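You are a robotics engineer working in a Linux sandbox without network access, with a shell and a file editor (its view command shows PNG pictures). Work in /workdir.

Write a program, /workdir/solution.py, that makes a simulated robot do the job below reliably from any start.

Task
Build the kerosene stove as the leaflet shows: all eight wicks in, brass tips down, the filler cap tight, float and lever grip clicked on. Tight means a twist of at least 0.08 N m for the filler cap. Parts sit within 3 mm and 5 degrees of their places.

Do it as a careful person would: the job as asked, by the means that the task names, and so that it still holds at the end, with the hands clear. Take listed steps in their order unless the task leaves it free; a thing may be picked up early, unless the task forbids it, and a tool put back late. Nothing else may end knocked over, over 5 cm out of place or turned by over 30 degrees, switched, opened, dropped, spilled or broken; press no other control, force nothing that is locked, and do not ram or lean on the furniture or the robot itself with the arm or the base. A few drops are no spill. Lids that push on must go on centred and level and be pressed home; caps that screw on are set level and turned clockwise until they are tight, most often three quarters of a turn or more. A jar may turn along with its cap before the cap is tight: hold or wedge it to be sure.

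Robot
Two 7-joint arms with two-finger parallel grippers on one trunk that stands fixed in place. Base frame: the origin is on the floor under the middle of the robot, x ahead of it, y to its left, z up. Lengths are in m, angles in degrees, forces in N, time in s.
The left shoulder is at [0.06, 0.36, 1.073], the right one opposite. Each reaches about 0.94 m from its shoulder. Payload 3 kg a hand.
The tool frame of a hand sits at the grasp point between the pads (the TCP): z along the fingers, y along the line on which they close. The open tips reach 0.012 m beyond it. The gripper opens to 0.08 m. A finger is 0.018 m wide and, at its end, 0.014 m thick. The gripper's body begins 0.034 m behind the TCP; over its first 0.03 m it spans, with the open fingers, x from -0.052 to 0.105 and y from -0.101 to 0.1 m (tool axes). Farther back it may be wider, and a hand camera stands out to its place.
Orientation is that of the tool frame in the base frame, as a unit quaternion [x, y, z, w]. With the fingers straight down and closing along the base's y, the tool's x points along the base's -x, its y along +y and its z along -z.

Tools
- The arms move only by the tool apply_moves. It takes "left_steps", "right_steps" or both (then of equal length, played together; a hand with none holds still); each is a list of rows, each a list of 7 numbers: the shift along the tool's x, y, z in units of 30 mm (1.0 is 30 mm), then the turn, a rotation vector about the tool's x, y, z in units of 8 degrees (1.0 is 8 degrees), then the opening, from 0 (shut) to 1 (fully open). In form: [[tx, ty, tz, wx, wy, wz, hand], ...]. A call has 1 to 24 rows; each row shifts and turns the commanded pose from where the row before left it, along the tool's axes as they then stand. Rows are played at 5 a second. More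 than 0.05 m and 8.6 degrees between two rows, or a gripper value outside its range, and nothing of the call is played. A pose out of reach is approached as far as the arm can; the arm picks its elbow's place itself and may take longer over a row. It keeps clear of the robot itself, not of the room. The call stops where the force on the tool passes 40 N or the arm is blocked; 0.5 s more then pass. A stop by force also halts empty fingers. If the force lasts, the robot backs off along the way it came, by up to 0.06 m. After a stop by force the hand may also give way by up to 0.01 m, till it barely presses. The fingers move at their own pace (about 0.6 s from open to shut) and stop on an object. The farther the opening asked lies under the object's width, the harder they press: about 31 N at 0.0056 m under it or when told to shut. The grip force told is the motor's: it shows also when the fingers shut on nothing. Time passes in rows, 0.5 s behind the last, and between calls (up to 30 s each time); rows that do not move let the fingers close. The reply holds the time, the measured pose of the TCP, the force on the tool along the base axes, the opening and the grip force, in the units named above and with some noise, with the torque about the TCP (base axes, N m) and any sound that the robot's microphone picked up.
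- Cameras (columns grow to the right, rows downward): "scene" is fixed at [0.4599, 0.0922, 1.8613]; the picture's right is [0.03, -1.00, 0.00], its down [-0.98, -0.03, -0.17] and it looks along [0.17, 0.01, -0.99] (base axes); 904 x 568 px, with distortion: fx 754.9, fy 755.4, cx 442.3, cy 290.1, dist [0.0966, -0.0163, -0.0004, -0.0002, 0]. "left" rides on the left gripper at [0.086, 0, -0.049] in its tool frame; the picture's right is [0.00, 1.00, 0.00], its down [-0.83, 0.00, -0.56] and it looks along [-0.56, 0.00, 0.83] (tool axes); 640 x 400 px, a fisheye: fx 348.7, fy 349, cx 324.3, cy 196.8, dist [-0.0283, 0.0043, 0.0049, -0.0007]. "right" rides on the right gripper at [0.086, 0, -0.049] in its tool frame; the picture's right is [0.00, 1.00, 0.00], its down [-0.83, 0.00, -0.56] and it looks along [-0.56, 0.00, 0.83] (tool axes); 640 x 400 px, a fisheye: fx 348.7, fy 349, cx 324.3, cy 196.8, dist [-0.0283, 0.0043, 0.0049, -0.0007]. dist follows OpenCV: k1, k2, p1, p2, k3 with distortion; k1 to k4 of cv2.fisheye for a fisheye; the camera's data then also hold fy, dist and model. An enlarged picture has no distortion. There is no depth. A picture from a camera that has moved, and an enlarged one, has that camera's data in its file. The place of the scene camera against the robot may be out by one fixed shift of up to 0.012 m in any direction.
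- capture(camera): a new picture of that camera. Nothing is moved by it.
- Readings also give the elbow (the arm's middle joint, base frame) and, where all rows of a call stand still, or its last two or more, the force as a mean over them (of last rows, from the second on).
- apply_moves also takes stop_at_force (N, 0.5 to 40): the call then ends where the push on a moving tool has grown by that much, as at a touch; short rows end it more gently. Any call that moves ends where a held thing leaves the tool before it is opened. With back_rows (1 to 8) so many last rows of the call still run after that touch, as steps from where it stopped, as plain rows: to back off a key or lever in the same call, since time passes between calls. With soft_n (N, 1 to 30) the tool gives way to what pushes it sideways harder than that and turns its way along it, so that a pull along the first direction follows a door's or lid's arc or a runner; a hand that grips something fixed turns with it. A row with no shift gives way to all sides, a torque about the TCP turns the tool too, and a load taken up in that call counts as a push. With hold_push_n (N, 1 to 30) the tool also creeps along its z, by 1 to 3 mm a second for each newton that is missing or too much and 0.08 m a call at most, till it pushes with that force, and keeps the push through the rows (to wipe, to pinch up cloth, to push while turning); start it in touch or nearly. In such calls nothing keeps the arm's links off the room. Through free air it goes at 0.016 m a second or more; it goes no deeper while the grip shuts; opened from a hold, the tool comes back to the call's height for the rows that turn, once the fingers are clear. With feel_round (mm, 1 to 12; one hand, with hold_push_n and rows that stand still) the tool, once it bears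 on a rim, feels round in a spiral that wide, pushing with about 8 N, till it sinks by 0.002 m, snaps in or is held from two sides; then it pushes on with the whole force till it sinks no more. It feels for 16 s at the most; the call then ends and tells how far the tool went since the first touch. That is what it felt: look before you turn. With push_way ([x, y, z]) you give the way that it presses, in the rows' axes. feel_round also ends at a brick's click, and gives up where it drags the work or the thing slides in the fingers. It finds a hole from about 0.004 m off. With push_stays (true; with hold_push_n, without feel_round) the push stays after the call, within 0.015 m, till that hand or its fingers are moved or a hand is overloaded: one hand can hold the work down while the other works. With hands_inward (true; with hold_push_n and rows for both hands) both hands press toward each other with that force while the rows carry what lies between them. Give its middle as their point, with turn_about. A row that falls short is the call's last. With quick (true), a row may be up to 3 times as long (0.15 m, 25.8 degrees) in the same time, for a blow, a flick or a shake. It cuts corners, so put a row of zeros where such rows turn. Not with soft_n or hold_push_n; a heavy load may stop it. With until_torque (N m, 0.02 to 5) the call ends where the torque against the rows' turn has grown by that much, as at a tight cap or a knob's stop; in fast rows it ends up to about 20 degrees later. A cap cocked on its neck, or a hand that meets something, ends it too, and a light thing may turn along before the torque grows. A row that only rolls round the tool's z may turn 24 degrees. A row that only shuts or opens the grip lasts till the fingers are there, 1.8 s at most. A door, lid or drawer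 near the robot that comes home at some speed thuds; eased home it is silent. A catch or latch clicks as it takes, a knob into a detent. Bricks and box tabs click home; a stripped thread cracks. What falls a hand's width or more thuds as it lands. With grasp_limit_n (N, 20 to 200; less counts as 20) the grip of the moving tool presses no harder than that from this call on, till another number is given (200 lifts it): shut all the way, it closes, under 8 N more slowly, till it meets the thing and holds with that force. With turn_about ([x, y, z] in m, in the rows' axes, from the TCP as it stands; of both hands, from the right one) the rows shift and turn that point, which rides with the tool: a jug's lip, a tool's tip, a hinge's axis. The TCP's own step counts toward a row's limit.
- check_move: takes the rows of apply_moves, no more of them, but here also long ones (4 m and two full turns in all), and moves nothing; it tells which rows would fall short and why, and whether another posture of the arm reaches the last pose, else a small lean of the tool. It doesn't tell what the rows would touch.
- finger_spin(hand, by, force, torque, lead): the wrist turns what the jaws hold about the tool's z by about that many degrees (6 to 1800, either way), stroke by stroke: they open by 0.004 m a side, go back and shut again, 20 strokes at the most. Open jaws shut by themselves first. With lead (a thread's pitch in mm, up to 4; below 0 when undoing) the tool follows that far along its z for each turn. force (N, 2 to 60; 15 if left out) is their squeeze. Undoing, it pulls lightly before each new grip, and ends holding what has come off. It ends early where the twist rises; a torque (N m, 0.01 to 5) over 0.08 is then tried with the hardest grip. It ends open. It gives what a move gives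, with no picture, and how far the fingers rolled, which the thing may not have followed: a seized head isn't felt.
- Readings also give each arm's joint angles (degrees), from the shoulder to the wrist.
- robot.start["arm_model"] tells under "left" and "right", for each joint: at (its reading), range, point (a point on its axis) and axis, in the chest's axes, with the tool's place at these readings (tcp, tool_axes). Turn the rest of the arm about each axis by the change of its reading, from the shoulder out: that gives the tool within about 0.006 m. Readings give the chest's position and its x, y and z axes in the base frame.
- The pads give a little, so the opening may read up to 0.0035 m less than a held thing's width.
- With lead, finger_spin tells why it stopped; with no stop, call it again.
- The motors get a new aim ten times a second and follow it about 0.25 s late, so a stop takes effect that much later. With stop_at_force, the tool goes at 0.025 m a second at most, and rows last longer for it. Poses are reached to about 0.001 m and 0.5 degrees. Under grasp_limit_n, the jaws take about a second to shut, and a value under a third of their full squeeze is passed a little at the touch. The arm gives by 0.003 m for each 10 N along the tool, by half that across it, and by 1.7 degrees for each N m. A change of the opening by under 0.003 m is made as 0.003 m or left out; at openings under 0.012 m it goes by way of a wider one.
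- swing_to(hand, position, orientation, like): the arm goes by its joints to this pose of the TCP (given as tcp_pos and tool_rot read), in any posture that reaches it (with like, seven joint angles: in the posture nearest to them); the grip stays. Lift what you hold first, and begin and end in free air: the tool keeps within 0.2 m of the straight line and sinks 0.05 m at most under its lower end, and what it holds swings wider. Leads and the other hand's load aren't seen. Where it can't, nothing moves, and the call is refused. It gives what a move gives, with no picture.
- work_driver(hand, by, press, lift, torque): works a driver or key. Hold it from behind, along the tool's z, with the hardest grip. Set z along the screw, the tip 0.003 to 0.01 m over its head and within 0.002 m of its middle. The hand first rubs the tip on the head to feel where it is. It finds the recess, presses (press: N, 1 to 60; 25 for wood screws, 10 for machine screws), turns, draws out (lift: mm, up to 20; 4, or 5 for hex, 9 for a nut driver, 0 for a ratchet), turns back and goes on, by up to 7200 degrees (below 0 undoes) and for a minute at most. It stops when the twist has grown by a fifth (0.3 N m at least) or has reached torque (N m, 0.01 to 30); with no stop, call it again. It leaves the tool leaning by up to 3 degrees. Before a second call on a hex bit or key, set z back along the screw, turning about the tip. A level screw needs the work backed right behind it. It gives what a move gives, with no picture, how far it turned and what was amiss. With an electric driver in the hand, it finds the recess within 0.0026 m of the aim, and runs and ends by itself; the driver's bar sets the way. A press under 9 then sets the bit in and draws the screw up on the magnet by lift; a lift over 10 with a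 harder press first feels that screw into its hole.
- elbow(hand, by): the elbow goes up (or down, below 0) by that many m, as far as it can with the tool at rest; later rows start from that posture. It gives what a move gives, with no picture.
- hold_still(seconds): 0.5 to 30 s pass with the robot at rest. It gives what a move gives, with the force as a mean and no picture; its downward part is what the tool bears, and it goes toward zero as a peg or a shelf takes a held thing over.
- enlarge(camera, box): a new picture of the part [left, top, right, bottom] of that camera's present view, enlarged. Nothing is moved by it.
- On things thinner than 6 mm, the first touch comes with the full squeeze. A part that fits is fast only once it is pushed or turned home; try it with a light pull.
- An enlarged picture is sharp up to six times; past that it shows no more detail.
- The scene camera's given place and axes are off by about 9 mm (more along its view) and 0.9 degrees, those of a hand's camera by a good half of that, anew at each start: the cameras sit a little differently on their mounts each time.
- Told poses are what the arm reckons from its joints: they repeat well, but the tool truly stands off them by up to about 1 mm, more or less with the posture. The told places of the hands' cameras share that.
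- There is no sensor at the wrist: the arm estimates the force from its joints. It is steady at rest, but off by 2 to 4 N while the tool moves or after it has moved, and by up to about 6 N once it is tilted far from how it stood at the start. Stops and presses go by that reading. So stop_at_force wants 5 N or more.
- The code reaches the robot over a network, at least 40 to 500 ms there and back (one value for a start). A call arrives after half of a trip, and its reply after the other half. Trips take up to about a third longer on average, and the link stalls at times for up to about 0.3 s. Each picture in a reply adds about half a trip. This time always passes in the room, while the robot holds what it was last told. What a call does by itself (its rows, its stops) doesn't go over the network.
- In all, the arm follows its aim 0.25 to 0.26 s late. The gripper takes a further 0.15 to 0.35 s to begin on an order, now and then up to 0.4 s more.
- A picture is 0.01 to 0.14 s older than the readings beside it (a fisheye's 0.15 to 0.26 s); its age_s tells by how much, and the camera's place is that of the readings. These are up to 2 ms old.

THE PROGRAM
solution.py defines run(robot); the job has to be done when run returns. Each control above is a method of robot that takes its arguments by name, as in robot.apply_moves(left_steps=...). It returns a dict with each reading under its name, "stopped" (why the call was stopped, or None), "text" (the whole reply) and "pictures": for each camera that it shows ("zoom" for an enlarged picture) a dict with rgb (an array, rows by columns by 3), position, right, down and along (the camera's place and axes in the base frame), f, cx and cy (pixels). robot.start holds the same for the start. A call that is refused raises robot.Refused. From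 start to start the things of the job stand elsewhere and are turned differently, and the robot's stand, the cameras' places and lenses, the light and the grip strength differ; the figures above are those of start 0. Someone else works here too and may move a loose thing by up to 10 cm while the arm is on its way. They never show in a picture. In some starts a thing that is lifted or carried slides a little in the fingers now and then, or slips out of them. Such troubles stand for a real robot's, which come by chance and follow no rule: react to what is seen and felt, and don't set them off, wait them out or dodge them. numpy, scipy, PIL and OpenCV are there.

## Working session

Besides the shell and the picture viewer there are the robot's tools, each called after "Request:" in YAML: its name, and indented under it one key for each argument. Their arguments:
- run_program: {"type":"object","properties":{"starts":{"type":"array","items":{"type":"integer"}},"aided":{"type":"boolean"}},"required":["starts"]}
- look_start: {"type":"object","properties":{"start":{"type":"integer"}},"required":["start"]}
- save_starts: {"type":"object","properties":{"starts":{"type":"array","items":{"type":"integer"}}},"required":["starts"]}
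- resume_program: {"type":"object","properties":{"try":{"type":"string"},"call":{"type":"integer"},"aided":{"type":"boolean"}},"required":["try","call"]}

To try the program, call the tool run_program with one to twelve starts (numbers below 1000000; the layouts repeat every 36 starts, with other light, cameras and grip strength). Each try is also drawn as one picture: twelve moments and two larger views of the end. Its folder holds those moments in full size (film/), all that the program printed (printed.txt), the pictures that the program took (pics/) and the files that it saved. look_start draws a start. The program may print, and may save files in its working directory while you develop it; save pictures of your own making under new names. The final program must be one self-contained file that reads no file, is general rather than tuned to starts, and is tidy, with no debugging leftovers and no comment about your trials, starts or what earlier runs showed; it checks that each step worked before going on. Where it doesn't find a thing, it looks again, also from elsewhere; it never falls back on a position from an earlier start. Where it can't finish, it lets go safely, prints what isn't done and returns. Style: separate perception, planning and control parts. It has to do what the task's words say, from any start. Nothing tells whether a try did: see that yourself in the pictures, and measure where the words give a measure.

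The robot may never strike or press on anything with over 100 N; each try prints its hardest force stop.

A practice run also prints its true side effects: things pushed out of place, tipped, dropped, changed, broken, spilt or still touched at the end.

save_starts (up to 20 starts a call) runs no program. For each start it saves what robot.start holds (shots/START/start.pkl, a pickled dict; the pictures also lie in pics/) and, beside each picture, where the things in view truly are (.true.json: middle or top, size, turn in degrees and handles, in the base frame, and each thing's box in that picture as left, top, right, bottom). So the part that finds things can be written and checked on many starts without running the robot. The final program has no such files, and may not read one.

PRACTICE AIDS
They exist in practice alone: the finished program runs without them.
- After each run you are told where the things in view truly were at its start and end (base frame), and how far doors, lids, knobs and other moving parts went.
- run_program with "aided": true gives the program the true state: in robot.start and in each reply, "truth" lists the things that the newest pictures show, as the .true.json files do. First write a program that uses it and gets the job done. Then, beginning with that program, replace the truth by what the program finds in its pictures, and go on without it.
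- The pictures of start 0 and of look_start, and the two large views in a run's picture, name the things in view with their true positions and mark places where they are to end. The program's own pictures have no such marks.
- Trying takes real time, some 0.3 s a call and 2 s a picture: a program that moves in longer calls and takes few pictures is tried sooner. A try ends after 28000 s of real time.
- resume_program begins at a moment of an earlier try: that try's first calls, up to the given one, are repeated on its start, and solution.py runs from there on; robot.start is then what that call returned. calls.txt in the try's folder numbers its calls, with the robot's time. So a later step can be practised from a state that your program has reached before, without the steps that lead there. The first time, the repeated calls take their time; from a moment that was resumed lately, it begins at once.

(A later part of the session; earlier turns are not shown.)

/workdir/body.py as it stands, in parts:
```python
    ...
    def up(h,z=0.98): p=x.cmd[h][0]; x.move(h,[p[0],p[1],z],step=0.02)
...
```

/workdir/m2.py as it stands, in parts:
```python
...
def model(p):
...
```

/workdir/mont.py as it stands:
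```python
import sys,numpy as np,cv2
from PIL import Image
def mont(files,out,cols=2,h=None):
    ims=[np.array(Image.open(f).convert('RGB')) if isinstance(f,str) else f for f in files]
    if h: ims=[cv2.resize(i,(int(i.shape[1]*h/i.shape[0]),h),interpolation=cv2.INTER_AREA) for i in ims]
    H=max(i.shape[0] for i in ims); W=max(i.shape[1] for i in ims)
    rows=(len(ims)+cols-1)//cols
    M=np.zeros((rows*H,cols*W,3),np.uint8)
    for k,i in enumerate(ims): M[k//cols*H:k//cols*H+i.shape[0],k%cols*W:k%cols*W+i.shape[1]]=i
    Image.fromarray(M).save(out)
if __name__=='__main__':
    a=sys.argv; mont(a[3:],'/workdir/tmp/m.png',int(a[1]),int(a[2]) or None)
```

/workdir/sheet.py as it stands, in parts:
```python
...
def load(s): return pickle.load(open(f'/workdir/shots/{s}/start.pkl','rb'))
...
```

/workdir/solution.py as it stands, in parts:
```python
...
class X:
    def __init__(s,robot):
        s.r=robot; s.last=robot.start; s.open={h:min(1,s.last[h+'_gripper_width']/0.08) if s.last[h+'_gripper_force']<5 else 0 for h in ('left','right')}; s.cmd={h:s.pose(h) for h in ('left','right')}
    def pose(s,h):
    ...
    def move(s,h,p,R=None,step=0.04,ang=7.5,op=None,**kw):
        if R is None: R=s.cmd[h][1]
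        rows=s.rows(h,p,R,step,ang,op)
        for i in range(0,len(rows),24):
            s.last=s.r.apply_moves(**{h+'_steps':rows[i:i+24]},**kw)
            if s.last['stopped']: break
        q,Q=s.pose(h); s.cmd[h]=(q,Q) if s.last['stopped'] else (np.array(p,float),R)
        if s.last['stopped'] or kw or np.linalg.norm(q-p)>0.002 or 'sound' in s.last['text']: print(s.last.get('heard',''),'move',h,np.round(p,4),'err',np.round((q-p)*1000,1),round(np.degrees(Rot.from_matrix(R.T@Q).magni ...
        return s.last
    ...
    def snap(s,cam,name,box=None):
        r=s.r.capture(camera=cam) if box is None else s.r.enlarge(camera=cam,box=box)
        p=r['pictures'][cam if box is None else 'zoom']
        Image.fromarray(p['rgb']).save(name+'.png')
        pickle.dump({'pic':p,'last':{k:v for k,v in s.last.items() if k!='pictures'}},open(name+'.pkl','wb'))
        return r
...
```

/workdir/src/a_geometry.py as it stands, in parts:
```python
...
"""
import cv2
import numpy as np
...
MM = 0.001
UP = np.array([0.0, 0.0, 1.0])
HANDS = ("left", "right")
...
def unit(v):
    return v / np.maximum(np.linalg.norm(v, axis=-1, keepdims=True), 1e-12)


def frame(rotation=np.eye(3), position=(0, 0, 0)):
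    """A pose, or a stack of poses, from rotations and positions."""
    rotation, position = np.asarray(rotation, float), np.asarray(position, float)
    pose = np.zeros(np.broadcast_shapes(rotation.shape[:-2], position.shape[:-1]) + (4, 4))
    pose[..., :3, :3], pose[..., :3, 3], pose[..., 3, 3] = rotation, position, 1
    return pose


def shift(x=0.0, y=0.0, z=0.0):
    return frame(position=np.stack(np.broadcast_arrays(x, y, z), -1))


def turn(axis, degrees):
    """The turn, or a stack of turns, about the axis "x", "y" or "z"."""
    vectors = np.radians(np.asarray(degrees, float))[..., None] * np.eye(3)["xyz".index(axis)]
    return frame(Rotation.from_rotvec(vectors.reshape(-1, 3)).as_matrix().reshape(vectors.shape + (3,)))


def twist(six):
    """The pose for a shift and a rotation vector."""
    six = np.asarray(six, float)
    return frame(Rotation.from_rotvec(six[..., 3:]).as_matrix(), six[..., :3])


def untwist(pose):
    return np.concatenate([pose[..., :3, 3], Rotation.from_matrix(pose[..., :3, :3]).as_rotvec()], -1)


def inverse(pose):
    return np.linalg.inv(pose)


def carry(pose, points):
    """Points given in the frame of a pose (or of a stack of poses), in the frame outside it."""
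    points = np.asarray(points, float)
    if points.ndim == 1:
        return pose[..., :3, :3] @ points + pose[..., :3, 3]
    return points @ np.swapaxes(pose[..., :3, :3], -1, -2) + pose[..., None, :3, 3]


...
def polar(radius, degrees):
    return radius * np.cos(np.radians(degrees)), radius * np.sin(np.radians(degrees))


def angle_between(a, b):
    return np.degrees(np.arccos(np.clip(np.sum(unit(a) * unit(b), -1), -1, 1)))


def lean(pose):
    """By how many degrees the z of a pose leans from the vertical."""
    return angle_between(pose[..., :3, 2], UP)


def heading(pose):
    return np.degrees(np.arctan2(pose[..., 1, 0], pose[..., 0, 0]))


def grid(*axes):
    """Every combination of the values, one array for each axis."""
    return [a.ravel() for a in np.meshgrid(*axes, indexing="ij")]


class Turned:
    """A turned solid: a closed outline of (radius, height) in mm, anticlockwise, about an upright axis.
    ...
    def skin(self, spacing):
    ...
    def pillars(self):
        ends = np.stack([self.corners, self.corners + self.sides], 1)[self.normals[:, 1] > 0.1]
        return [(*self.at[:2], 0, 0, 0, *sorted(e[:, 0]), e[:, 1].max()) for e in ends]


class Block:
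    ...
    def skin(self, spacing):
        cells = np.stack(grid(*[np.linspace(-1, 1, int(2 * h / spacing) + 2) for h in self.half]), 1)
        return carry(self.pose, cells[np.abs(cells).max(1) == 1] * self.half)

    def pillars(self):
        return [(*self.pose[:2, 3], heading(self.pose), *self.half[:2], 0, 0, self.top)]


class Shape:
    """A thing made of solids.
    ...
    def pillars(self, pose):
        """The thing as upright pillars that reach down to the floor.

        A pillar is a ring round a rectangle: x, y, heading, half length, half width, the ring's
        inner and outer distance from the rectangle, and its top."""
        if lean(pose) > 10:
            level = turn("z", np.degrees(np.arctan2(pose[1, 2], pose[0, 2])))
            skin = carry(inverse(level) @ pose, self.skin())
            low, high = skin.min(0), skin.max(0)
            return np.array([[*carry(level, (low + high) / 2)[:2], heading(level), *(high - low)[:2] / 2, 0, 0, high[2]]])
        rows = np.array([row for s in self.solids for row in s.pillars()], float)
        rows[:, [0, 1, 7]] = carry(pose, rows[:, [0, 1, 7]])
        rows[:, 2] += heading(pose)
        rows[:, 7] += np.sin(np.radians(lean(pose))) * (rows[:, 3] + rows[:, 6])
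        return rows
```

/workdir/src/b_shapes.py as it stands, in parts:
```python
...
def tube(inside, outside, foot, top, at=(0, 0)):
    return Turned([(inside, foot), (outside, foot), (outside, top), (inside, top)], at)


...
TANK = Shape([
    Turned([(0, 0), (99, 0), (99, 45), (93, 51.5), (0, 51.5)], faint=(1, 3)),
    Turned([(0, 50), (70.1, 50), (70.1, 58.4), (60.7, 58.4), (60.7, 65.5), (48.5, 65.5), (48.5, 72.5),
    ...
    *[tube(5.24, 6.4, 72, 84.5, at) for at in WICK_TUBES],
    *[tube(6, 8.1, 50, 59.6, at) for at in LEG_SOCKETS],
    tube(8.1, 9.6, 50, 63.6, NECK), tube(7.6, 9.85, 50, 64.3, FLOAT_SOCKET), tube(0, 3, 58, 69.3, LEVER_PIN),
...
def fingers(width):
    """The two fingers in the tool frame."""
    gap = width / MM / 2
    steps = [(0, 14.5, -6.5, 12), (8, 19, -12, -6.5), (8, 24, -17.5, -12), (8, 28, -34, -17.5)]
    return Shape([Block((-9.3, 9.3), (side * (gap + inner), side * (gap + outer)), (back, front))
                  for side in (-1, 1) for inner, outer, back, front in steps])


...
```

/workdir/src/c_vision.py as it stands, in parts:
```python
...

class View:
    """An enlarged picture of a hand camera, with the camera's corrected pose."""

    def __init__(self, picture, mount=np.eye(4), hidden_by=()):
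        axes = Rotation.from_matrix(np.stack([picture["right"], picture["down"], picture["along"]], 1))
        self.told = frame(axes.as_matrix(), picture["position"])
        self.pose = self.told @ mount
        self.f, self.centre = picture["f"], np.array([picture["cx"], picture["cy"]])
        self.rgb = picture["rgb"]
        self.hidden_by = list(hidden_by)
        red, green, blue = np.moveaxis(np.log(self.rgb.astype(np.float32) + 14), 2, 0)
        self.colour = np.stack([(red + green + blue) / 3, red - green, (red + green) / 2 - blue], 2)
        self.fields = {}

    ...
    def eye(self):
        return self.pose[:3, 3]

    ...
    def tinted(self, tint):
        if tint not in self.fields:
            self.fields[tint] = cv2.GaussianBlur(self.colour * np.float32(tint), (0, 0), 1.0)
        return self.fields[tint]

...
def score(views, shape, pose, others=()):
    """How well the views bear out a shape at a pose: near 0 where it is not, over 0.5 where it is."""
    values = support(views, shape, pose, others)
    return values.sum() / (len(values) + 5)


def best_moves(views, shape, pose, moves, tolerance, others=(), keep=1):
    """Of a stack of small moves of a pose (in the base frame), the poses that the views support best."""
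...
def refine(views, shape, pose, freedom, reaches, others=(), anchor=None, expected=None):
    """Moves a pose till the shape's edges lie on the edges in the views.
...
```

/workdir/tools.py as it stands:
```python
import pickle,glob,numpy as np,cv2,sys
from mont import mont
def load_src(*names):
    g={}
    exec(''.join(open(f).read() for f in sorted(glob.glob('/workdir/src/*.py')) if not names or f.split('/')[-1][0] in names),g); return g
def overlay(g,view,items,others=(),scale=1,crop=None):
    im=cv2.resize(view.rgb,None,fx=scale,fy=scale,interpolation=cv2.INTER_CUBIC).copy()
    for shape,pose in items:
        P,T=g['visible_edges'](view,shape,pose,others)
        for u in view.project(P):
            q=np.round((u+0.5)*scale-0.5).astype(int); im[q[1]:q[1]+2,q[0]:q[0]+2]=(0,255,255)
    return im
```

View /workdir/tmp/m.png

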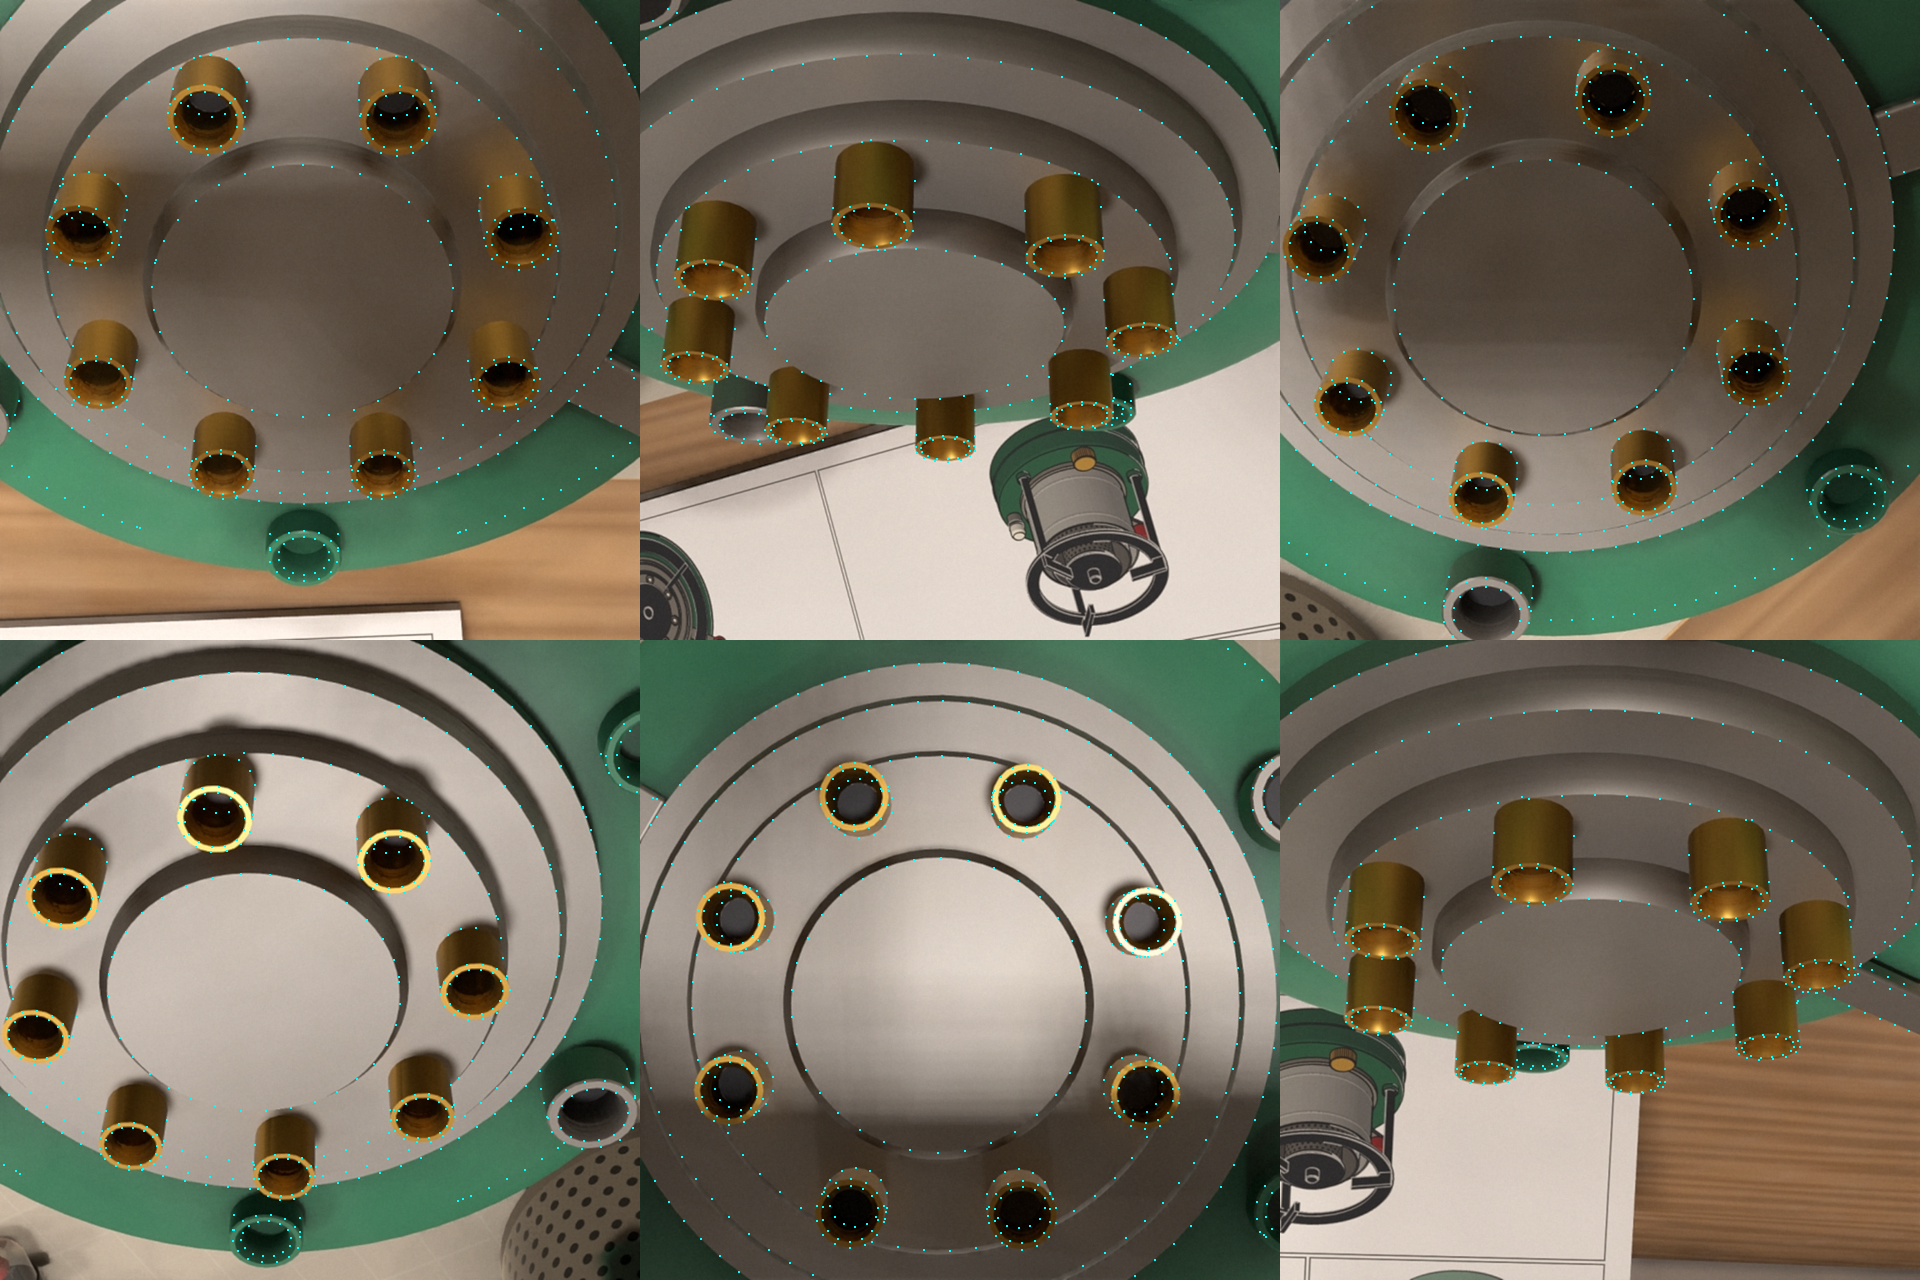

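```bash
cd /workdir && python3 - <<'E'
s=open('src/a_geometry.py').read()
old=s[s.index('        if lean(pose) > 10:'):s.index('        rows = np.array([row for s in self.solids')]
new='''        if lean(pose) > 10:
            level = turn("z", np.degrees(np.arctan2(pose[1, 2], pose[0, 2])))
            skins = [carry(inverse(level) @ pose, s.skin(self.size / 4)) for s in self.solids]
            return np.array([[*carry(level, (s.min(0) + s.max(0)) / 2)[:2], heading(level),
                              *np.ptp(s, axis=0)[:2] / 2, 0, 0, s[:, 2].max()] for s in skins])
'''
s=s.replace(old,new)
s=s.replace('''def grid(*axes):''','''def wrapped(degrees):
    return (degrees + 180) % 360 - 180


def raised(pose, by):
    return shift(z=by) @ pose


def hand_down(yaw, tilt):
    """The tool's turn with its camera toward the heading `yaw` and its fingers leaning that way by `tilt`."""
    return turn("z", yaw) @ turn("y", -np.asarray(tilt)) @ turn("x", 180)


def grid(*axes):''')
open('src/a_geometry.py','w').write(s)
s=open('src/b_shapes.py').read()
s=s.replace('''Turned([(0, 0), (99, 0), (99, 45), (93, 51.5), (0, 51.5)], faint=(1, 3)),''','''Turned([(0, 0), (99, 0), (99, 51.5), (0, 51.5)], faint=(1,)),''').replace('tube(6, 8.1, 50, 59.6, at)','tube(6.6, 8.4, 50, 59.6, at)')
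open('src/b_shapes.py','w').write(s)
s=open('src/c_vision.py').read()
s=s.replace('''        axes = Rotation.from_matrix(np.stack([picture["right"], picture["down"], picture["along"]], 1))
        self.told = frame(axes.as_matrix(), picture["position"])
''','''        self.told = camera_pose(picture)
''').replace('''class View:''','''def camera_pose(picture):
    axes = Rotation.from_matrix(np.stack([picture["right"], picture["down"], picture["along"]], 1))
    return frame(axes.as_matrix(), picture["position"])


class View:''')
open('src/c_vision.py','w').write(s.rstrip('\n')+'\n')
E
cat > src/e_planning.py <<'E'


# ======================================================================================
# Planning
# ======================================================================================

class Kinematics:
    """One arm's joints: where they put the tool, and which angles reach a pose with the elbow up."""

    def __init__(self, model, chest, tool):
        self.at, (self.low, self.high) = np.array(model["at"]), np.array(model["range"]).T
        self.points, self.axes = carry(chest, model["point"]), unit(np.array(model["axis"]) @ chest[:3, :3].T)
        self.tool = tool
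        swing, stretch, nod, roll = grid(np.arange(-90, 91, 15), (0, 0.5, 1), (-35, 0, 35),
                                         np.arange(self.low[6] + 15, self.high[6], 20))
        self.seeds = np.stack([swing, 70 * stretch - 25, 0 * roll, 150 - 95 * stretch, 0 * roll,
                               55 + 25 * stretch + nod, roll], 1)
        self.seed_poses = self.forward(self.seeds)[0]

    def forward(self, joints):
        """The tool's pose, and a point on each joint's axis and that axis."""
        pose, points, axes = frame(position=0 * joints[..., :3]), [], []
        for i, (point, axis) in enumerate(zip(self.points, self.axes)):
            points.append(carry(pose, point))
            axes.append(pose[..., :3, :3] @ axis)
            angle, cross = np.radians(joints[..., i] - self.at[i])[..., None, None], np.cross(np.eye(3), axis)
            rotation = np.eye(3) + np.sin(angle) * cross + (1 - np.cos(angle)) * (cross @ cross)
            pose = pose @ frame(rotation, point - rotation @ point)
        return pose @ self.tool, np.stack(points, -2), np.stack(axes, -2)

    def solve(self, poses):
        """Joint angles for a stack of poses, and how strained they are (infinite where none reach)."""
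        weights = np.array([0.1, 0.1, 0.1, 1])
        a, b = [(p[:, :3] * weights).reshape(len(p), -1) for p in (poses, self.seed_poses)]
        joints = self.seeds[np.argmin(np.sum(b * b, 1) - 2 * a @ b.T, 1)]
        for k in range(24):
            tool, points, axes = self.forward(joints)
            rotation = Rotation.from_matrix(poses[:, :3, :3] @ np.swapaxes(tool[:, :3, :3], 1, 2)).as_rotvec()
            miss = np.hstack([poses[:, :3, 3] - tool[:, :3, 3], 0.3 * rotation])
            slopes = np.concatenate([np.cross(axes, tool[:, None, :3, 3] - points), 0.3 * axes], 2)
            pull = np.array([0, 0, 0.003, 0, 0, 0, 0]) * (k < 18)
            gain = slopes @ np.swapaxes(slopes, 1, 2) + np.diag(pull + 0.001)
            step = np.linalg.solve(gain, slopes @ miss[..., None] - (pull * np.radians(joints))[..., None])[..., 0]
            step /= np.maximum(np.abs(step).max(1, keepdims=True) / 0.4, 1)
            joints = np.clip(joints + np.degrees(step), self.low + 4, self.high - 4)
        room = np.minimum(joints - self.low, self.high - joints)
        strain = np.sum(np.clip(1 - room / 25, 0, 1) ** 2, 1) * 2 + (np.maximum(70 - joints[:, 3], 0) / 22) ** 2
        strain += (joints[:, 2] / 40) ** 2 + (joints[:, 4] / 110) ** 2
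        return joints, np.where((np.linalg.norm(miss, axis=1) < 2 * MM) & (joints[:, 3] > 40), strain, np.inf)

    def bones(self, joints):
        """Points along the arm from the elbow to the hand."""
        tool, points, _ = self.forward(joints)
        ends = np.concatenate([points[..., [3, 4, 6], :], carry(tool, [0, 0, -0.08])[..., None, :]], -2)
        return np.concatenate([ends[..., :-1, :] + s * np.diff(ends, axis=-2) for s in (0.25, 0.5, 0.75, 1)], -2)


def clearance(points, pillars, enough):
    """For each set of points its least distance from the pillars, counted up to `enough`."""
    flat = points.reshape(-1, 3)
    gaps = np.full(len(flat), enough)
    low = np.flatnonzero(flat[:, 2] < pillars[:, 7].max() + enough)
    low = low[np.argsort(flat[low, 2])]
    xs, ys, zs = flat[low].T.copy()
    for x, y, yaw, length, width, inner, outer, top in pillars:
        count, span = np.searchsorted(zs, top + enough), np.hypot(length, width) + outer + enough
        near = np.flatnonzero((np.abs(xs[:count] - x) < span) & (np.abs(ys[:count] - y) < span))
        (cos, sin), dx, dy = polar(1, yaw), xs[near] - x, ys[near] - y
        out = np.hypot(np.maximum(np.abs(cos * dx + sin * dy) - length, 0),
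                       np.maximum(np.abs(cos * dy - sin * dx) - width, 0))
        gap = np.hypot(np.maximum(np.maximum(inner - out, out - outer), 0), np.maximum(zs[near] - top, 0))
        gaps[low[near]] = np.minimum(gaps[low[near]], gap)
    return gaps.reshape(points.shape[:-1]).min(-1)


def path(start, goal, pace, spin=None):
    """Poses from start to goal that ease in and out, at most `pace` apart; `spin` is the turn about the vertical."""
    if spin is None:
        spin = wrapped(heading(goal @ turn("z", 90)) - heading(start @ turn("z", 90)))
    rest = untwist(inverse(start) @ turn("z", -spin) @ goal)[3:]
    angle = abs(spin) + np.degrees(np.linalg.norm(rest))
    count = int(np.pi / 2 * max(np.linalg.norm((goal - start)[:3, 3]) / pace, angle / 8.3)) + 1
    share = (1 - np.cos(np.linspace(0, np.pi, count + 1)[1:])) / 2
    poses = turn("z", share * spin) @ start @ twist(np.outer(share, [0, 0, 0, *rest]))
    poses[:, :3, 3] = start[:3, 3] + np.outer(share, (goal - start)[:3, 3])
    return poses
E
cat > m5.py <<'E'
from tools import *
g=load_src('a','b','c','e'); globals().update(g)
import time
d=pickle.load(open('shots/0/start.pkl','rb'))
for h in HANDS:
    tool=frame(Rotation.from_quat(d[h+'_tool_rot']).as_matrix(),d[h+'_tcp_pos'])
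    K=Kinematics(d['arm_model'][h],frame(np.array(d['chest axes']).T,d['chest position']),tool)
    print(h,K.solve(tool[None]),d[h+'_joint angles'])
    yaw,tilt=grid(np.arange(0,360,30),(-45,-30,0,30,45))
    for p in ((.6,0,.8),(.74,.07,.85),(.88,.04,.93),(.33,-.1,.77)):
        P=shift(*p)@hand_down(yaw,tilt); t=time.time(); q,s=K.solve(P)
        print(p,round(time.time()-t,3)); print(np.round(s.reshape(12,5).T,1))
    break
# compare with logged postures
for f in sorted(glob.glob('runs/00[689]*/*.pkl'))[::6]:
    L=pickle.load(open(f,'rb'))['last']
    for h in HANDS:
        tool=frame(Rotation.from_quat(d[h+'_tool_rot']).as_matrix(),d[h+'_tcp_pos'])
        K=Kinematics(d['arm_model'][h],frame(np.array(d['chest axes']).T,d['chest position']),tool)
        T=frame(Rotation.from_quat(L[h+'_tool_rot']).as_matrix(),L[h+'_tcp_pos'])
        q,s=K.solve(T[None]); print(h[0],np.round(q[0]).astype(int),np.round(L[h+'_joint angles']).astype(int),np.round(s,1),round(np.linalg.norm((K.forward(np.array(L[h+'_joint angles']))[0]-T)[:3,3])*1e3,1))
E
python3 m5.py
```

```text
left (array([[-7.76772202e-02, -3.41277338e+01, -2.09538222e-06,
         1.58653606e+02,  6.64946391e-03,  5.54481883e+01,
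        -1.43679116e-02]]), array([0.29821475])) [-4.0, -34.2, 4.0, 158.6, 2.7, 55.5, -2.2]
(0.6, 0, 0.8) 0.016
[[1.4 0.1 0.2 0.5 1.2 inf inf inf inf inf inf inf]
 [0.  0.1 0.1 0.3 0.5 0.  0.6 1.5 inf inf 0.7 0. ]
 [0.  0.  0.  0.  0.  0.  0.  0.  0.  inf inf 0. ]
 [0.4 0.2 0.1 0.  0.  0.  0.  0.1 0.1 0.3 1.5 0. ]
 [1.  0.4 0.2 0.1 inf inf 1.4 0.1 0.2 0.5 inf inf]]
(0.74, 0.07, 0.85) 0.016
[[inf inf 0.4 0.3 0.6 0.4 1.6 1.6 inf inf inf inf]
 [inf inf 0.1 0.1 0.2 0.  0.2 0.2 0.9 inf inf inf]
 [0.  0.  0.  0.  0.  0.  0.  0.  0.  1.2 inf 0. ]
 [0.2 0.2 0.1 0.7 inf inf inf inf 0.1 0.1 inf 1.4]
 [0.7 0.4 0.2 inf inf inf inf inf 0.4 0.3 inf 0.4]]
(0.88, 0.04, 0.93) 0.016
[[inf inf inf inf 0.8 0.1 0.3 inf inf inf inf inf]
 [inf inf inf inf inf 0.7 1.  inf inf inf inf inf]
 [inf inf inf inf inf inf inf inf inf inf inf inf]
 [1.  inf inf inf inf inf inf inf inf inf inf 1. ]
 [0.3 inf inf inf inf inf inf inf inf inf 1.3 inf]]
(0.33, -0.1, 0.77) 0.016
[[0.1 0.3 0.7 1.4 inf inf inf inf inf 0.4 0.  0. ]
 [0.1 0.2 0.5 1.  1.1 inf inf inf inf 0.5 0.  0. ]
 [0.  0.  0.  0.  0.  0.  0.  0.  inf inf 0.  0. ]
 [0.5 0.2 0.1 0.  0.  0.  0.1 0.2 0.5 1.1 1.1 1. ]
 [0.7 0.3 0.1 0.  0.  0.  0.1 0.3 0.7 inf inf 1.4]]
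l [36 23  0 99  0 58 36] [ 18  25  21  99 -10  58  43] [0.] 0.7
r [-33 -39   0 143   0  76 -33] [ -2 -43 -24 142 -17  78 -17] [0.] 0.5
l [ 33  12   0 135  -8   9  11] [ 12  12  19 134 -24  10  23] [0.] 0.7
r [-33 -39   0 143   0  76 -33] [ -2 -43 -24 142 -17  78 -17] [0.] 0.5
l [ 29  33   0  84   0  63 -91] [  0  38  37  84 -25  66 -78] [0.] 0.9
r [-33 -39   0 143   0  76 -33] [ -2 -43 -24 142 -17  78 -17] [0.] 0.7
l [  33   32    0   86   -2   51 -171] [  -2   43   48   84  -38   58 -152] [0.] 1.3
r [-33 -39   0 143   0  76 -33] [ -2 -43 -24 142 -17  78 -17] [0.] 0.7
l [ 44  18   0 120 -44  33  89] [ 35  19   9 119 -48  35  91] [0.2] 0.3
r [-33 -39   0 143   0  76 -33] [ -2 -43 -24 142 -17  78 -17] [0.] 0.7
l [  22   -8    0  138   60   49 -109] [101 -40 -76 143   6  28 -72] [0.3] 0.2
r [13 41  0 93  0 46 13] [-128  -55  131   90   47   58  -12] [0.] 1.3
l [  22   -8    0  138   60   49 -109] [  41   -9  -18  138   58   47 -108] [0.3] 0.9
r [ 33   1  -1 130   0  49 115] [-63 -41  88 126  47  64  90] [inf] 0.5
l [  34   -1    0  131   63   41 -103] [124 -38 -86 136   0  21 -61] [0.3] 0.6
r [ 33   1  -1 130   1  49 115] [-67 -67  82 124  66  84  79] [inf] 1.0
l [ 26  -7   0 144  37  20 -57] [ 29  -8  -4 144  36  19 -56] [0.1] 0.3
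r [ 29  31   0 100   1  49  29] [ 19  32  11 100  -7  49  34] [0.] 0.6
l [  0  14   0 100   0  66 -30] [ -5  14   6 100  -2  66 -29] [0.] 0.6
r [  9 -27   0 145   0  62   9] [  7 -27   2 145   1  62   8] [0.] 1.0
```

```bash
cd /workdir && df -h . | tail -1
cat > src/f_planner.py <<'E'


Option = namedtuple("Option", "cost arm pose joints index")
HAND_SKIN = np.vstack([PALM.skin(12 * MM), WRIST.skin(14 * MM)])


def rest_pose(hand):
    return shift(0.40, 0.46 if hand == "left" else -0.46, 1.13) @ hand_down(180, 0)


class Planner:
    """Chooses hands, grasps, viewpoints and routes that keep clear of everything in the scene."""

    def __init__(self, scene, arms):
        self.scene, self.arms = scene, arms
        self.shunned = []
        self.resting = {a: a.kinematics.bones(a.kinematics.solve(rest_pose(a.hand)[None])[0])[0] for a in arms}

    def crowding(self, poses, width, thing=None, held=False, room=1 * MM):
        """The cost of standing at each pose for being near things: infinite where the hand would touch one.

        The fingers may touch `thing`; the rest of the hand only if the thing is held and so moves along."""
        costs = np.full(len(poses), np.inf)
        tips = carry(poses, fingers(width).skin(4 * MM))
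        gaps = clearance(tips, self.scene.pillars(thing, self.scene.mat), room + 7 * MM)
        free = (gaps >= room) & (clearance(tips, self.scene.ground(), 2 * room) >= 0.8 * room)
        if free.any():
            body = clearance(carry(poses[free], HAND_SKIN), self.scene.pillars(thing if held else None), room + 30 * MM)
            cost = 1.5 * (1 - (gaps[free] - room) / (7 * MM)) ** 2 + 3 * (1 - (body - room) / (30 * MM)) ** 2
            costs[free] = np.where(body >= room + 7 * MM, cost, np.inf)
        return costs

    def blocked(self, eyes, target, *ignored):
        """Which of the eyes have something between them and the target."""
        lines = target + np.linspace(0.04, 0.7, 40)[:, None] * (eyes - target)[:, None]
        return clearance(lines, self.scene.pillars(self.scene.mat, *ignored), MM) <= 0

    def cheapest(self, arm, poses, costs, joints=None, headroom=0.0):
        """The pose that suits an arm best, coming from the given joint angles, or None."""
        for shunned_arm, pose in self.shunned:
            alike = np.linalg.norm((poses - pose)[:, :3] * [0.1, 0.1, 0.1, 1], axis=(1, 2)) < 0.05
            costs = costs + 6 * alike * (shunned_arm is arm)
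        usable = np.flatnonzero(np.isfinite(costs))
        if not len(usable):
            return None
        angles, strain = arm.kinematics.solve(poses[usable])
        if headroom:
            strain = np.maximum(strain, arm.kinematics.solve(raised(poses[usable], headroom))[1])
        bones = arm.kinematics.bones(angles)
        other = np.vstack([b for a, b in self.resting.items() if a is not arm])
        apart = np.linalg.norm(bones[:, :, None] - other, axis=3).min((1, 2))
        total = costs[usable] + strain + np.abs(angles - (arm.joints if joints is None else joints)).max(1) / 250
        total[(apart < 0.24) | (clearance(bones[:, :-4], self.scene.pillars(), 0.1) < 0.08)] = np.inf
        best = np.argmin(total)
        if not np.isfinite(total[best]):
            return None
        return Option(total[best], arm, poses[usable[best]], angles[best], usable[best])

    def viewpoint(self, target, distance, slant, arms=None, unlike=(), ignored=()):
        """A pose from which a camera sees the target `slant` degrees off the vertical, and not from the ways
        in `unlike`; None if no hand can."""
        yaw, tilt, aside = grid(np.arange(0, 360, 15), (34, 22, 10, -2, -14), (-18, -6, 6))
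        options = []
        for arm in arms or self.arms:
            turned = hand_down(yaw, tilt) @ arm.lens
            sight = (turned @ turn("x", -aside))[:, :3, 2]
            poses = frame(turned[:, :3, :3], target - distance * sight) @ inverse(arm.lens)
            costs = self.crowding(poses, arm.width, room=15 * MM) + np.abs(angle_between(sight, -UP) - slant) / 12
            costs += 4 * self.blocked(target - distance * sight, target, *ignored) + np.abs(aside) / 40
            for way in unlike:
                costs += np.maximum(1.4 * slant - angle_between(sight, way), 0) / 10
            options.append(self.cheapest(arm, poses, costs))
        return best_of(options)

    def route(self, arm, goal, joints, load=None):
        """The waypoints to a goal, straight or by rising over what is in the way, and the turn about the vertical."""
        start, (begin, strain) = arm.pose, arm.kinematics.solve(arm.pose[None])
        swept = arm.kinematics.forward(np.linspace(begin[0] if np.isfinite(strain[0]) else arm.joints, joints, 30))[0]
        spin = wrapped(np.diff(heading(np.array([start, *swept, goal]) @ turn("z", 90)))).sum()
        if np.linalg.norm((goal - start)[:2, 3]) < 5 * MM and np.abs(goal - start)[:3, :3].max() < 0.05:
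            return start, goal, spin
        skin = [HAND_SKIN, fingers(arm.width).skin(6 * MM)]
        if load:
            skin.append(carry(arm.grasp, load.shape.skin(7 * MM)))
        skin, pillars = np.vstack(skin), self.scene.pillars(load)
        for level in min(start[2, 3], goal[2, 3]) + np.arange(0, 0.4, 0.015):
            a, b = (raised(p, max(level - p[2, 3], 0)) for p in (start, goal))
            if clearance(carry(path(a, b, 0.02, spin), skin), pillars, 0.03).min() >= 0.022:
                break
        return a, b, spin


def best_of(options):
    return min((o for o in options if o), key=lambda o: o.cost, default=None)
E
cat > src/g_control.py <<'E'


# ======================================================================================
# Control
# ======================================================================================

FAST, STEADY, SLOW = 0.048, 0.02, 0.009     # metres a row
FULL_WIDTH = 0.08


class Setback(Exception):
    """A step did not work; the job takes stock and tries again."""


class Arm:
    """One arm with its gripper and camera, and its latest readings."""

    def __init__(self, robot, hand):
        self.robot, self.hand = robot, hand
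        self.read(robot.start)
        chest = frame(np.array(robot.start["chest axes"]).T, robot.start["chest position"])
        self.kinematics = Kinematics(robot.start["arm_model"][hand], chest, self.pose)
        self.fisheye = robot.start["pictures"][hand]
        self.lens = inverse(self.pose) @ camera_pose(self.fisheye)
        self.mount = np.eye(4)
        self.opening = self.width
        self.load = self.grasp = None

    def read(self, reply):
        def value(name):
            return np.array(reply[f"{self.hand}_{name}"], float)
        self.pose = frame(Rotation.from_quat(value("tool_rot")).as_matrix(), value("tcp_pos"))
        self.joints, self.width = value("joint angles"), float(value("gripper_width"))
        self.force, self.torque = value("wrist_force"), value("torque")
        self.stopped, self.heard = reply["stopped"], str(reply.get("heard") or "")
        self.settled = False

    def rows(self, poses, start=None):
        poses = np.array([self.pose if start is None else start, *poses])
        steps = untwist(inverse(poses[:-1]) @ poses[1:]) / np.repeat([0.03, np.radians(8)], 3)
        return [[*map(float, step), float(np.clip(self.opening / FULL_WIDTH, 0, 1))] for step in steps]

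    def can_follow(self, poses):
        reply = self.robot.check_move(**{self.hand + "_steps": self.rows(poses)})
        return not any("fall short" in key for key in reply)

    def follow(self, poses, **options):
        """Moves the tool through the poses; False if it was stopped on the way."""
        rows = self.rows(poses)
        for first in range(0, len(rows), 24):
            self.read(self.robot.apply_moves(**{self.hand + "_steps": rows[first:first + 24]}, **options))
            if self.stopped:
                return False
        return True

    def glide(self, goal, pace=STEADY, spin=None, **options):
        return self.follow(path(self.pose, goal, pace, spin), **options)

    def swing(self, pose, joints):
        self.read(self.robot.swing_to(hand=self.hand, position=pose[:3, 3].tolist(), like=joints.tolist(),
                                      orientation=Rotation.from_matrix(pose[:3, :3]).as_quat().tolist()))

    def set_jaws(self, opening):
        self.opening = opening
        self.follow([self.pose])

    def settle(self):
        if not self.settled:
            self.read(self.robot.hold_still(seconds=0.5))
            self.settled = True

    def look(self, target, radius):
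        """A view of the ball of that radius about the target, or None if it lies outside the camera's picture."""
        self.settle()
        local = carry(inverse(self.pose @ self.lens @ self.mount), target)
        off_axis, (rows, columns) = np.arctan2(np.hypot(*local[:2]), local[2]), self.fisheye["rgb"].shape[:2]
        bent = off_axis * (1 + np.dot(self.fisheye["dist"], off_axis ** np.arange(2, 10, 2)))
        middle = np.array([self.fisheye["cx"], self.fisheye["cy"]]) + self.fisheye["f"] * bent * unit(local[:2])
        half = self.fisheye["f"] * np.arctan(radius / np.linalg.norm(local))
        box = np.clip([middle - half, middle + half], 0, [columns, rows]).round().astype(int)
        if off_axis > 1.3 or np.any(box[1] - box[0] < max(0.7 * half, 12)):
            return None
        picture = self.robot.enlarge(camera=self.hand, box=box.ravel().tolist())["pictures"]["zoom"]
        return View(picture, self.mount, [(fingers(self.width), self.pose), (PALM, self.pose)])


class Mover:
    """Takes the arms from place to place, one at a time, while the other rests out of the way."""

    def __init__(self, arms, planner):
        self.arms, self.planner = arms, planner

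    def rest(self, arm):
        goal = rest_pose(arm.hand)
        if np.linalg.norm((arm.pose - goal)[:3, 3]) > 0.02:
            self.travel(arm, goal, alone=False)

    def travel(self, arm, goal, alone=True):
        for other in self.arms:
            if alone and other is not arm:
                self.rest(other)
        joints = arm.kinematics.solve(goal[None])[0][0]
        up, over, spin = self.planner.route(arm, goal, joints, arm.load)
        self.leg(arm, up, STEADY)
        if arm.can_follow(path(arm.pose, over, 2 * FAST, spin)[::-3][::-1]):
            self.leg(arm, over, FAST, spin)
        else:
            self.swing_over(arm, over, joints)
        self.leg(arm, goal, STEADY)

    def leg(self, arm, goal, pace, spin=None):
        if np.abs(goal - arm.pose)[:3].max() > 3 * MM and not arm.glide(goal, pace, spin):
            raise Setback(f"the {arm.hand} arm was stopped: {arm.stopped}")

    def swing_over(self, arm, goal, joints):
        """Changes the arm's posture on the way, high above everything."""
        level = self.planner.scene.pillars()[:, 7].max() + 0.1
        self.leg(arm, raised(arm.pose, max(level - arm.pose[2, 3], 0)), STEADY)
        try:
            arm.swing(raised(goal, max(level - goal[2, 3], 0)), joints)
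        except arm.robot.Refused:
            self.planner.shunned.append((arm, goal))
            raise Setback(f"the {arm.hand} arm cannot get there")
E
cat > src/d_scene.py <<'E'


class Thing:
    """Something on the table, and where it was last seen."""

    def __init__(self, name, shape):
        self.name, self.shape = name, shape
        self.pose = None

    @property
    def middle(self):
        return carry(self.pose, self.shape.middle)


class Scene:
    """What is known of the things on the table."""

    def __init__(self):
        self.tank, self.rack = Thing("tank", TANK), Thing("wick block", RACK)
        self.mat, self.leaflet = Thing("mat", TANK), Thing("leaflet", TANK)
        self.parts = []
        self.unseen = np.array([[0.7, 0, 0, 1, 1, 0, 0, 0.92]])

    def things(self, *left_out):
        return [t for t in (self.tank, self.rack, self.mat, self.leaflet, *self.parts)
                if t.pose is not None and t not in left_out]

    def bodies(self, *left_out):
        return [(t.shape, t.pose) for t in self.things(*left_out)]

    def ground(self):
        return self.unseen

    def pillars(self, *left_out):
        return np.vstack([self.unseen, *[shape.pillars(pose) for shape, pose in self.bodies(*left_out)]])


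def slides(span, step, rise=(0,)):
    """Level shifts in a square grid (mm), at each of the rises."""
    way = np.arange(-span, span + step / 2, step)
    return shift(*np.array(grid(way, way, rise)) * MM)


def about(pose, moves):
    """Moves about a pose's origin, as moves in the base frame."""
    origin = frame(position=pose[:3, 3])
    return origin @ moves @ inverse(origin)


def find_tank(view):
    """The tank's pose from the green ring of its body, or None."""
    green = cv2.morphologyEx(np.uint8(view.tinted((1, 1, 1))[..., 1] < -0.25), cv2.MORPH_CLOSE, np.ones((7, 7)))
    outlines = cv2.findContours(green, cv2.RETR_EXTERNAL, cv2.CHAIN_APPROX_NONE)[0]
    for hull in sorted(map(cv2.convexHull, outlines), key=cv2.contourArea)[:-4:-1]:
        rays = view.rays(hull[:, 0].astype(float))
        spans = angle_between(rays[:, None], rays)
        way = view.rays(np.array(cv2.minAreaRect(hull)[0]))
        middle = view.eye + way * 99 * MM / np.sin(np.radians(max(spans.max(), 1) / 2))
        pose = frame(position=middle - [0, 0, 30 * MM])
        moves = (frame(position=np.outer(np.arange(-45, 46, 9) * MM, way))[:, None] @ slides(18, 3)).reshape(-1, 4, 4)
        pose = fit_tank(view, best_moves([view], TANK, pose, moves, 2 * MM)[0])
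        if score([view], TANK, pose) > 0.3:
            return pose
    return None


def fit_tank(view, pose):
    """The tank's pose in one view from a rough one, whichever way it is turned."""
    pose = best_moves([view], TANK, pose, slides(10, 1, (-8, -4, 0, 4, 8)), 1.2 * MM)[0]
    pose = refine([view], TANK, pose, (9, 9, 9, 1, 1, 0), (3, 2))
    pose = best_moves([view], TANK, pose, about(pose, turn("z", np.arange(0, 360, 1.5))), 0.8 * MM)[0]
    return refine([view], TANK, pose, (9, 9, 9, 2, 2, 2), (2, 1.5, 1, 1, 0.7))


def calibrate(views, sightings):
    """How a camera really sits on its mount, and the tank's pose, from the tank's pose as each view has it."""
    marks = np.array([[*polar(0.06, a), 0.075] for a in range(0, 360, 90)])
    seen = [carry(inverse(v.pose) @ pose, marks) for v, pose in zip(views, sightings)]

    def tank_pose(numbers):
        return shift(*numbers[6:9]) @ turn("z", numbers[9])

    def misses(numbers):
        off = [carry(v.told @ twist(numbers[:6]), s) - carry(tank_pose(numbers), marks) for v, s in zip(views, seen)]
        return np.concatenate([np.ravel(off) / MM, numbers[:3] / (8 * MM), numbers[3:6] / 0.015])

    fit = least_squares(misses, [0, 0, 0, 0, 0, 0, *sightings[0][:3, 3], heading(sightings[0])], x_scale="jac")
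    return twist(fit.x[:6]), tank_pose(fit.x), np.abs(fit.fun[:-6]).max() * MM
E
cat > src/y_job.py <<'E'


def run(robot):
    import pickle
    arms = [Arm(robot, hand) for hand in HANDS]
    scene = Scene()
    planner = Planner(scene, arms)
    mover = Mover(arms, planner)
    keep = {}
    arm = arms[1]
    mover.travel(arm, shift(0.47, -0.05, 1.16) @ hand_down(180, 14))
    view = arm.look(np.array([0.66, -0.03, 0.78]), 0.32)
    keep['overview'] = view
    scene.tank.pose = find_tank(view)
    print('tank', untwist(scene.tank.pose))
    T = scene.tank.pose[:3, 3].copy()
    scene.unseen = np.array([[*T[:2], 0, 1, 1, 0, 0, T[2] + 0.095], [T[0] + 0.02, T[1] + 0.32, 0, .11, .14, 0, 0, T[2] + 0.15],
                             [T[0] + 0.3, T[1] - 0.17, 0, .13, .25, 0, 0, T[2] + 0.2], [T[0] + 0.35, T[1] - 0.17, 0, .13, .25, 0, 0, T[2] + 0.3]])
    for arm in arms[::-1]:
        views, ways, poses = [], [], []
        for slant, distance in ((35, 0.24), (35, 0.24), (5, 0.24), (45, 0.24), (30, 0.3)):
            target = scene.tank.pose[:3, 3] + [0, 0, 0.1]
            o = planner.viewpoint(target, distance, slant, [arm], ways)
            if not o: print('no view'); continue
            mover.travel(arm, o.pose)
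            v = arm.look(scene.tank.pose[:3, 3] + [0, 0, 0.06], 0.125)
            p = fit_tank(v, scene.tank.pose)
            print(arm.hand, round(o.cost, 2), o.joints.round(), arm.joints.round(), (untwist(p) * [1e3, 1e3, 1e3, 57, 57, 57]).round(2), score([v], TANK, p))
            views.append(v); poses.append(p); ways.append(unit(target - v.eye))
            keep[arm.hand, 'tank', len(views)] = v
            if len(views) in (1, 3):
                for w in (0.08, 0.03):
                    arm.set_jaws(w)
                    keep[arm.hand, 'fingers', len(views), w] = arm.look(arm.pose[:3, 3], 0.03 + w / 2), arm.pose, arm.width
        arm.mount, tank, miss = calibrate(views, poses)
        print('mount', (untwist(arm.mount) * [1e3, 1e3, 1e3, 57, 57, 57]).round(2), tank[:3, 3], heading(tank), miss)
        keep[arm.hand, 'mount'] = arm.mount, tank
        side = 1 if arm.hand == 'left' else -1
        for k, y in enumerate((0.12 * side, 0.36 * side)):
            target = tank[:3, 3] + [-0.07, y, 0]
            o = planner.viewpoint(target + [0, 0, 0.16], 0.28, 0, [arm])
            mover.travel(arm, o.pose)
            print('survey', round(o.cost, 2), o.joints.round(), arm.joints.round())
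            for dy in (-0.24, 0, 0.24):
                if abs(y + dy) < 0.4: keep[arm.hand, 'survey', k, dy] = arm.look(target + [0, dy, 0], 0.23)
        if side < 0:
            o = planner.viewpoint(tank[:3, 3] + [0.17, -0.17, 0.32], 0.3, 65, [arm])
            mover.travel(arm, o.pose)
            keep['leaflet'] = arm.look(tank[:3, 3] + [0.17, -0.17, 0.12], 0.3)
    def pack(v):
        if isinstance(v, View): return dict(rgb=v.rgb, f=v.f, cx=v.centre[0], cy=v.centre[1], position=v.told[:3, 3], right=v.told[:3, 0], down=v.told[:3, 1], along=v.told[:3, 2], tool=v.hidden_by[0][1], width=2*(v.hidden_by[0][0].solids[4].pose[1,3]-.00725))
        if isinstance(v, tuple): return tuple(map(pack, v))
        return v
    pickle.dump({k: pack(v) for k, v in keep.items()}, open('keep.pkl', 'wb'))
E
sed -i 's/^import cv2$/from collections import namedtuple\n\nimport cv2/' src/a_geometry.py
cat > build.sh <<'E'
#!/bin/bash
cd /workdir
if [ "$1" = dev ]; then cat src/[a-z]_*.py > solution.py; else cat src/[a-y]_*.py > solution.py; fi
python3 -c "import ast;ast.parse(open('/workdir/solution.py').read())" && wc -l solution.py
E
chmod +x build.sh && ./build.sh
```

```text
/dev/vda        252G  1.8G   80G   3% /
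949 solution.py
```

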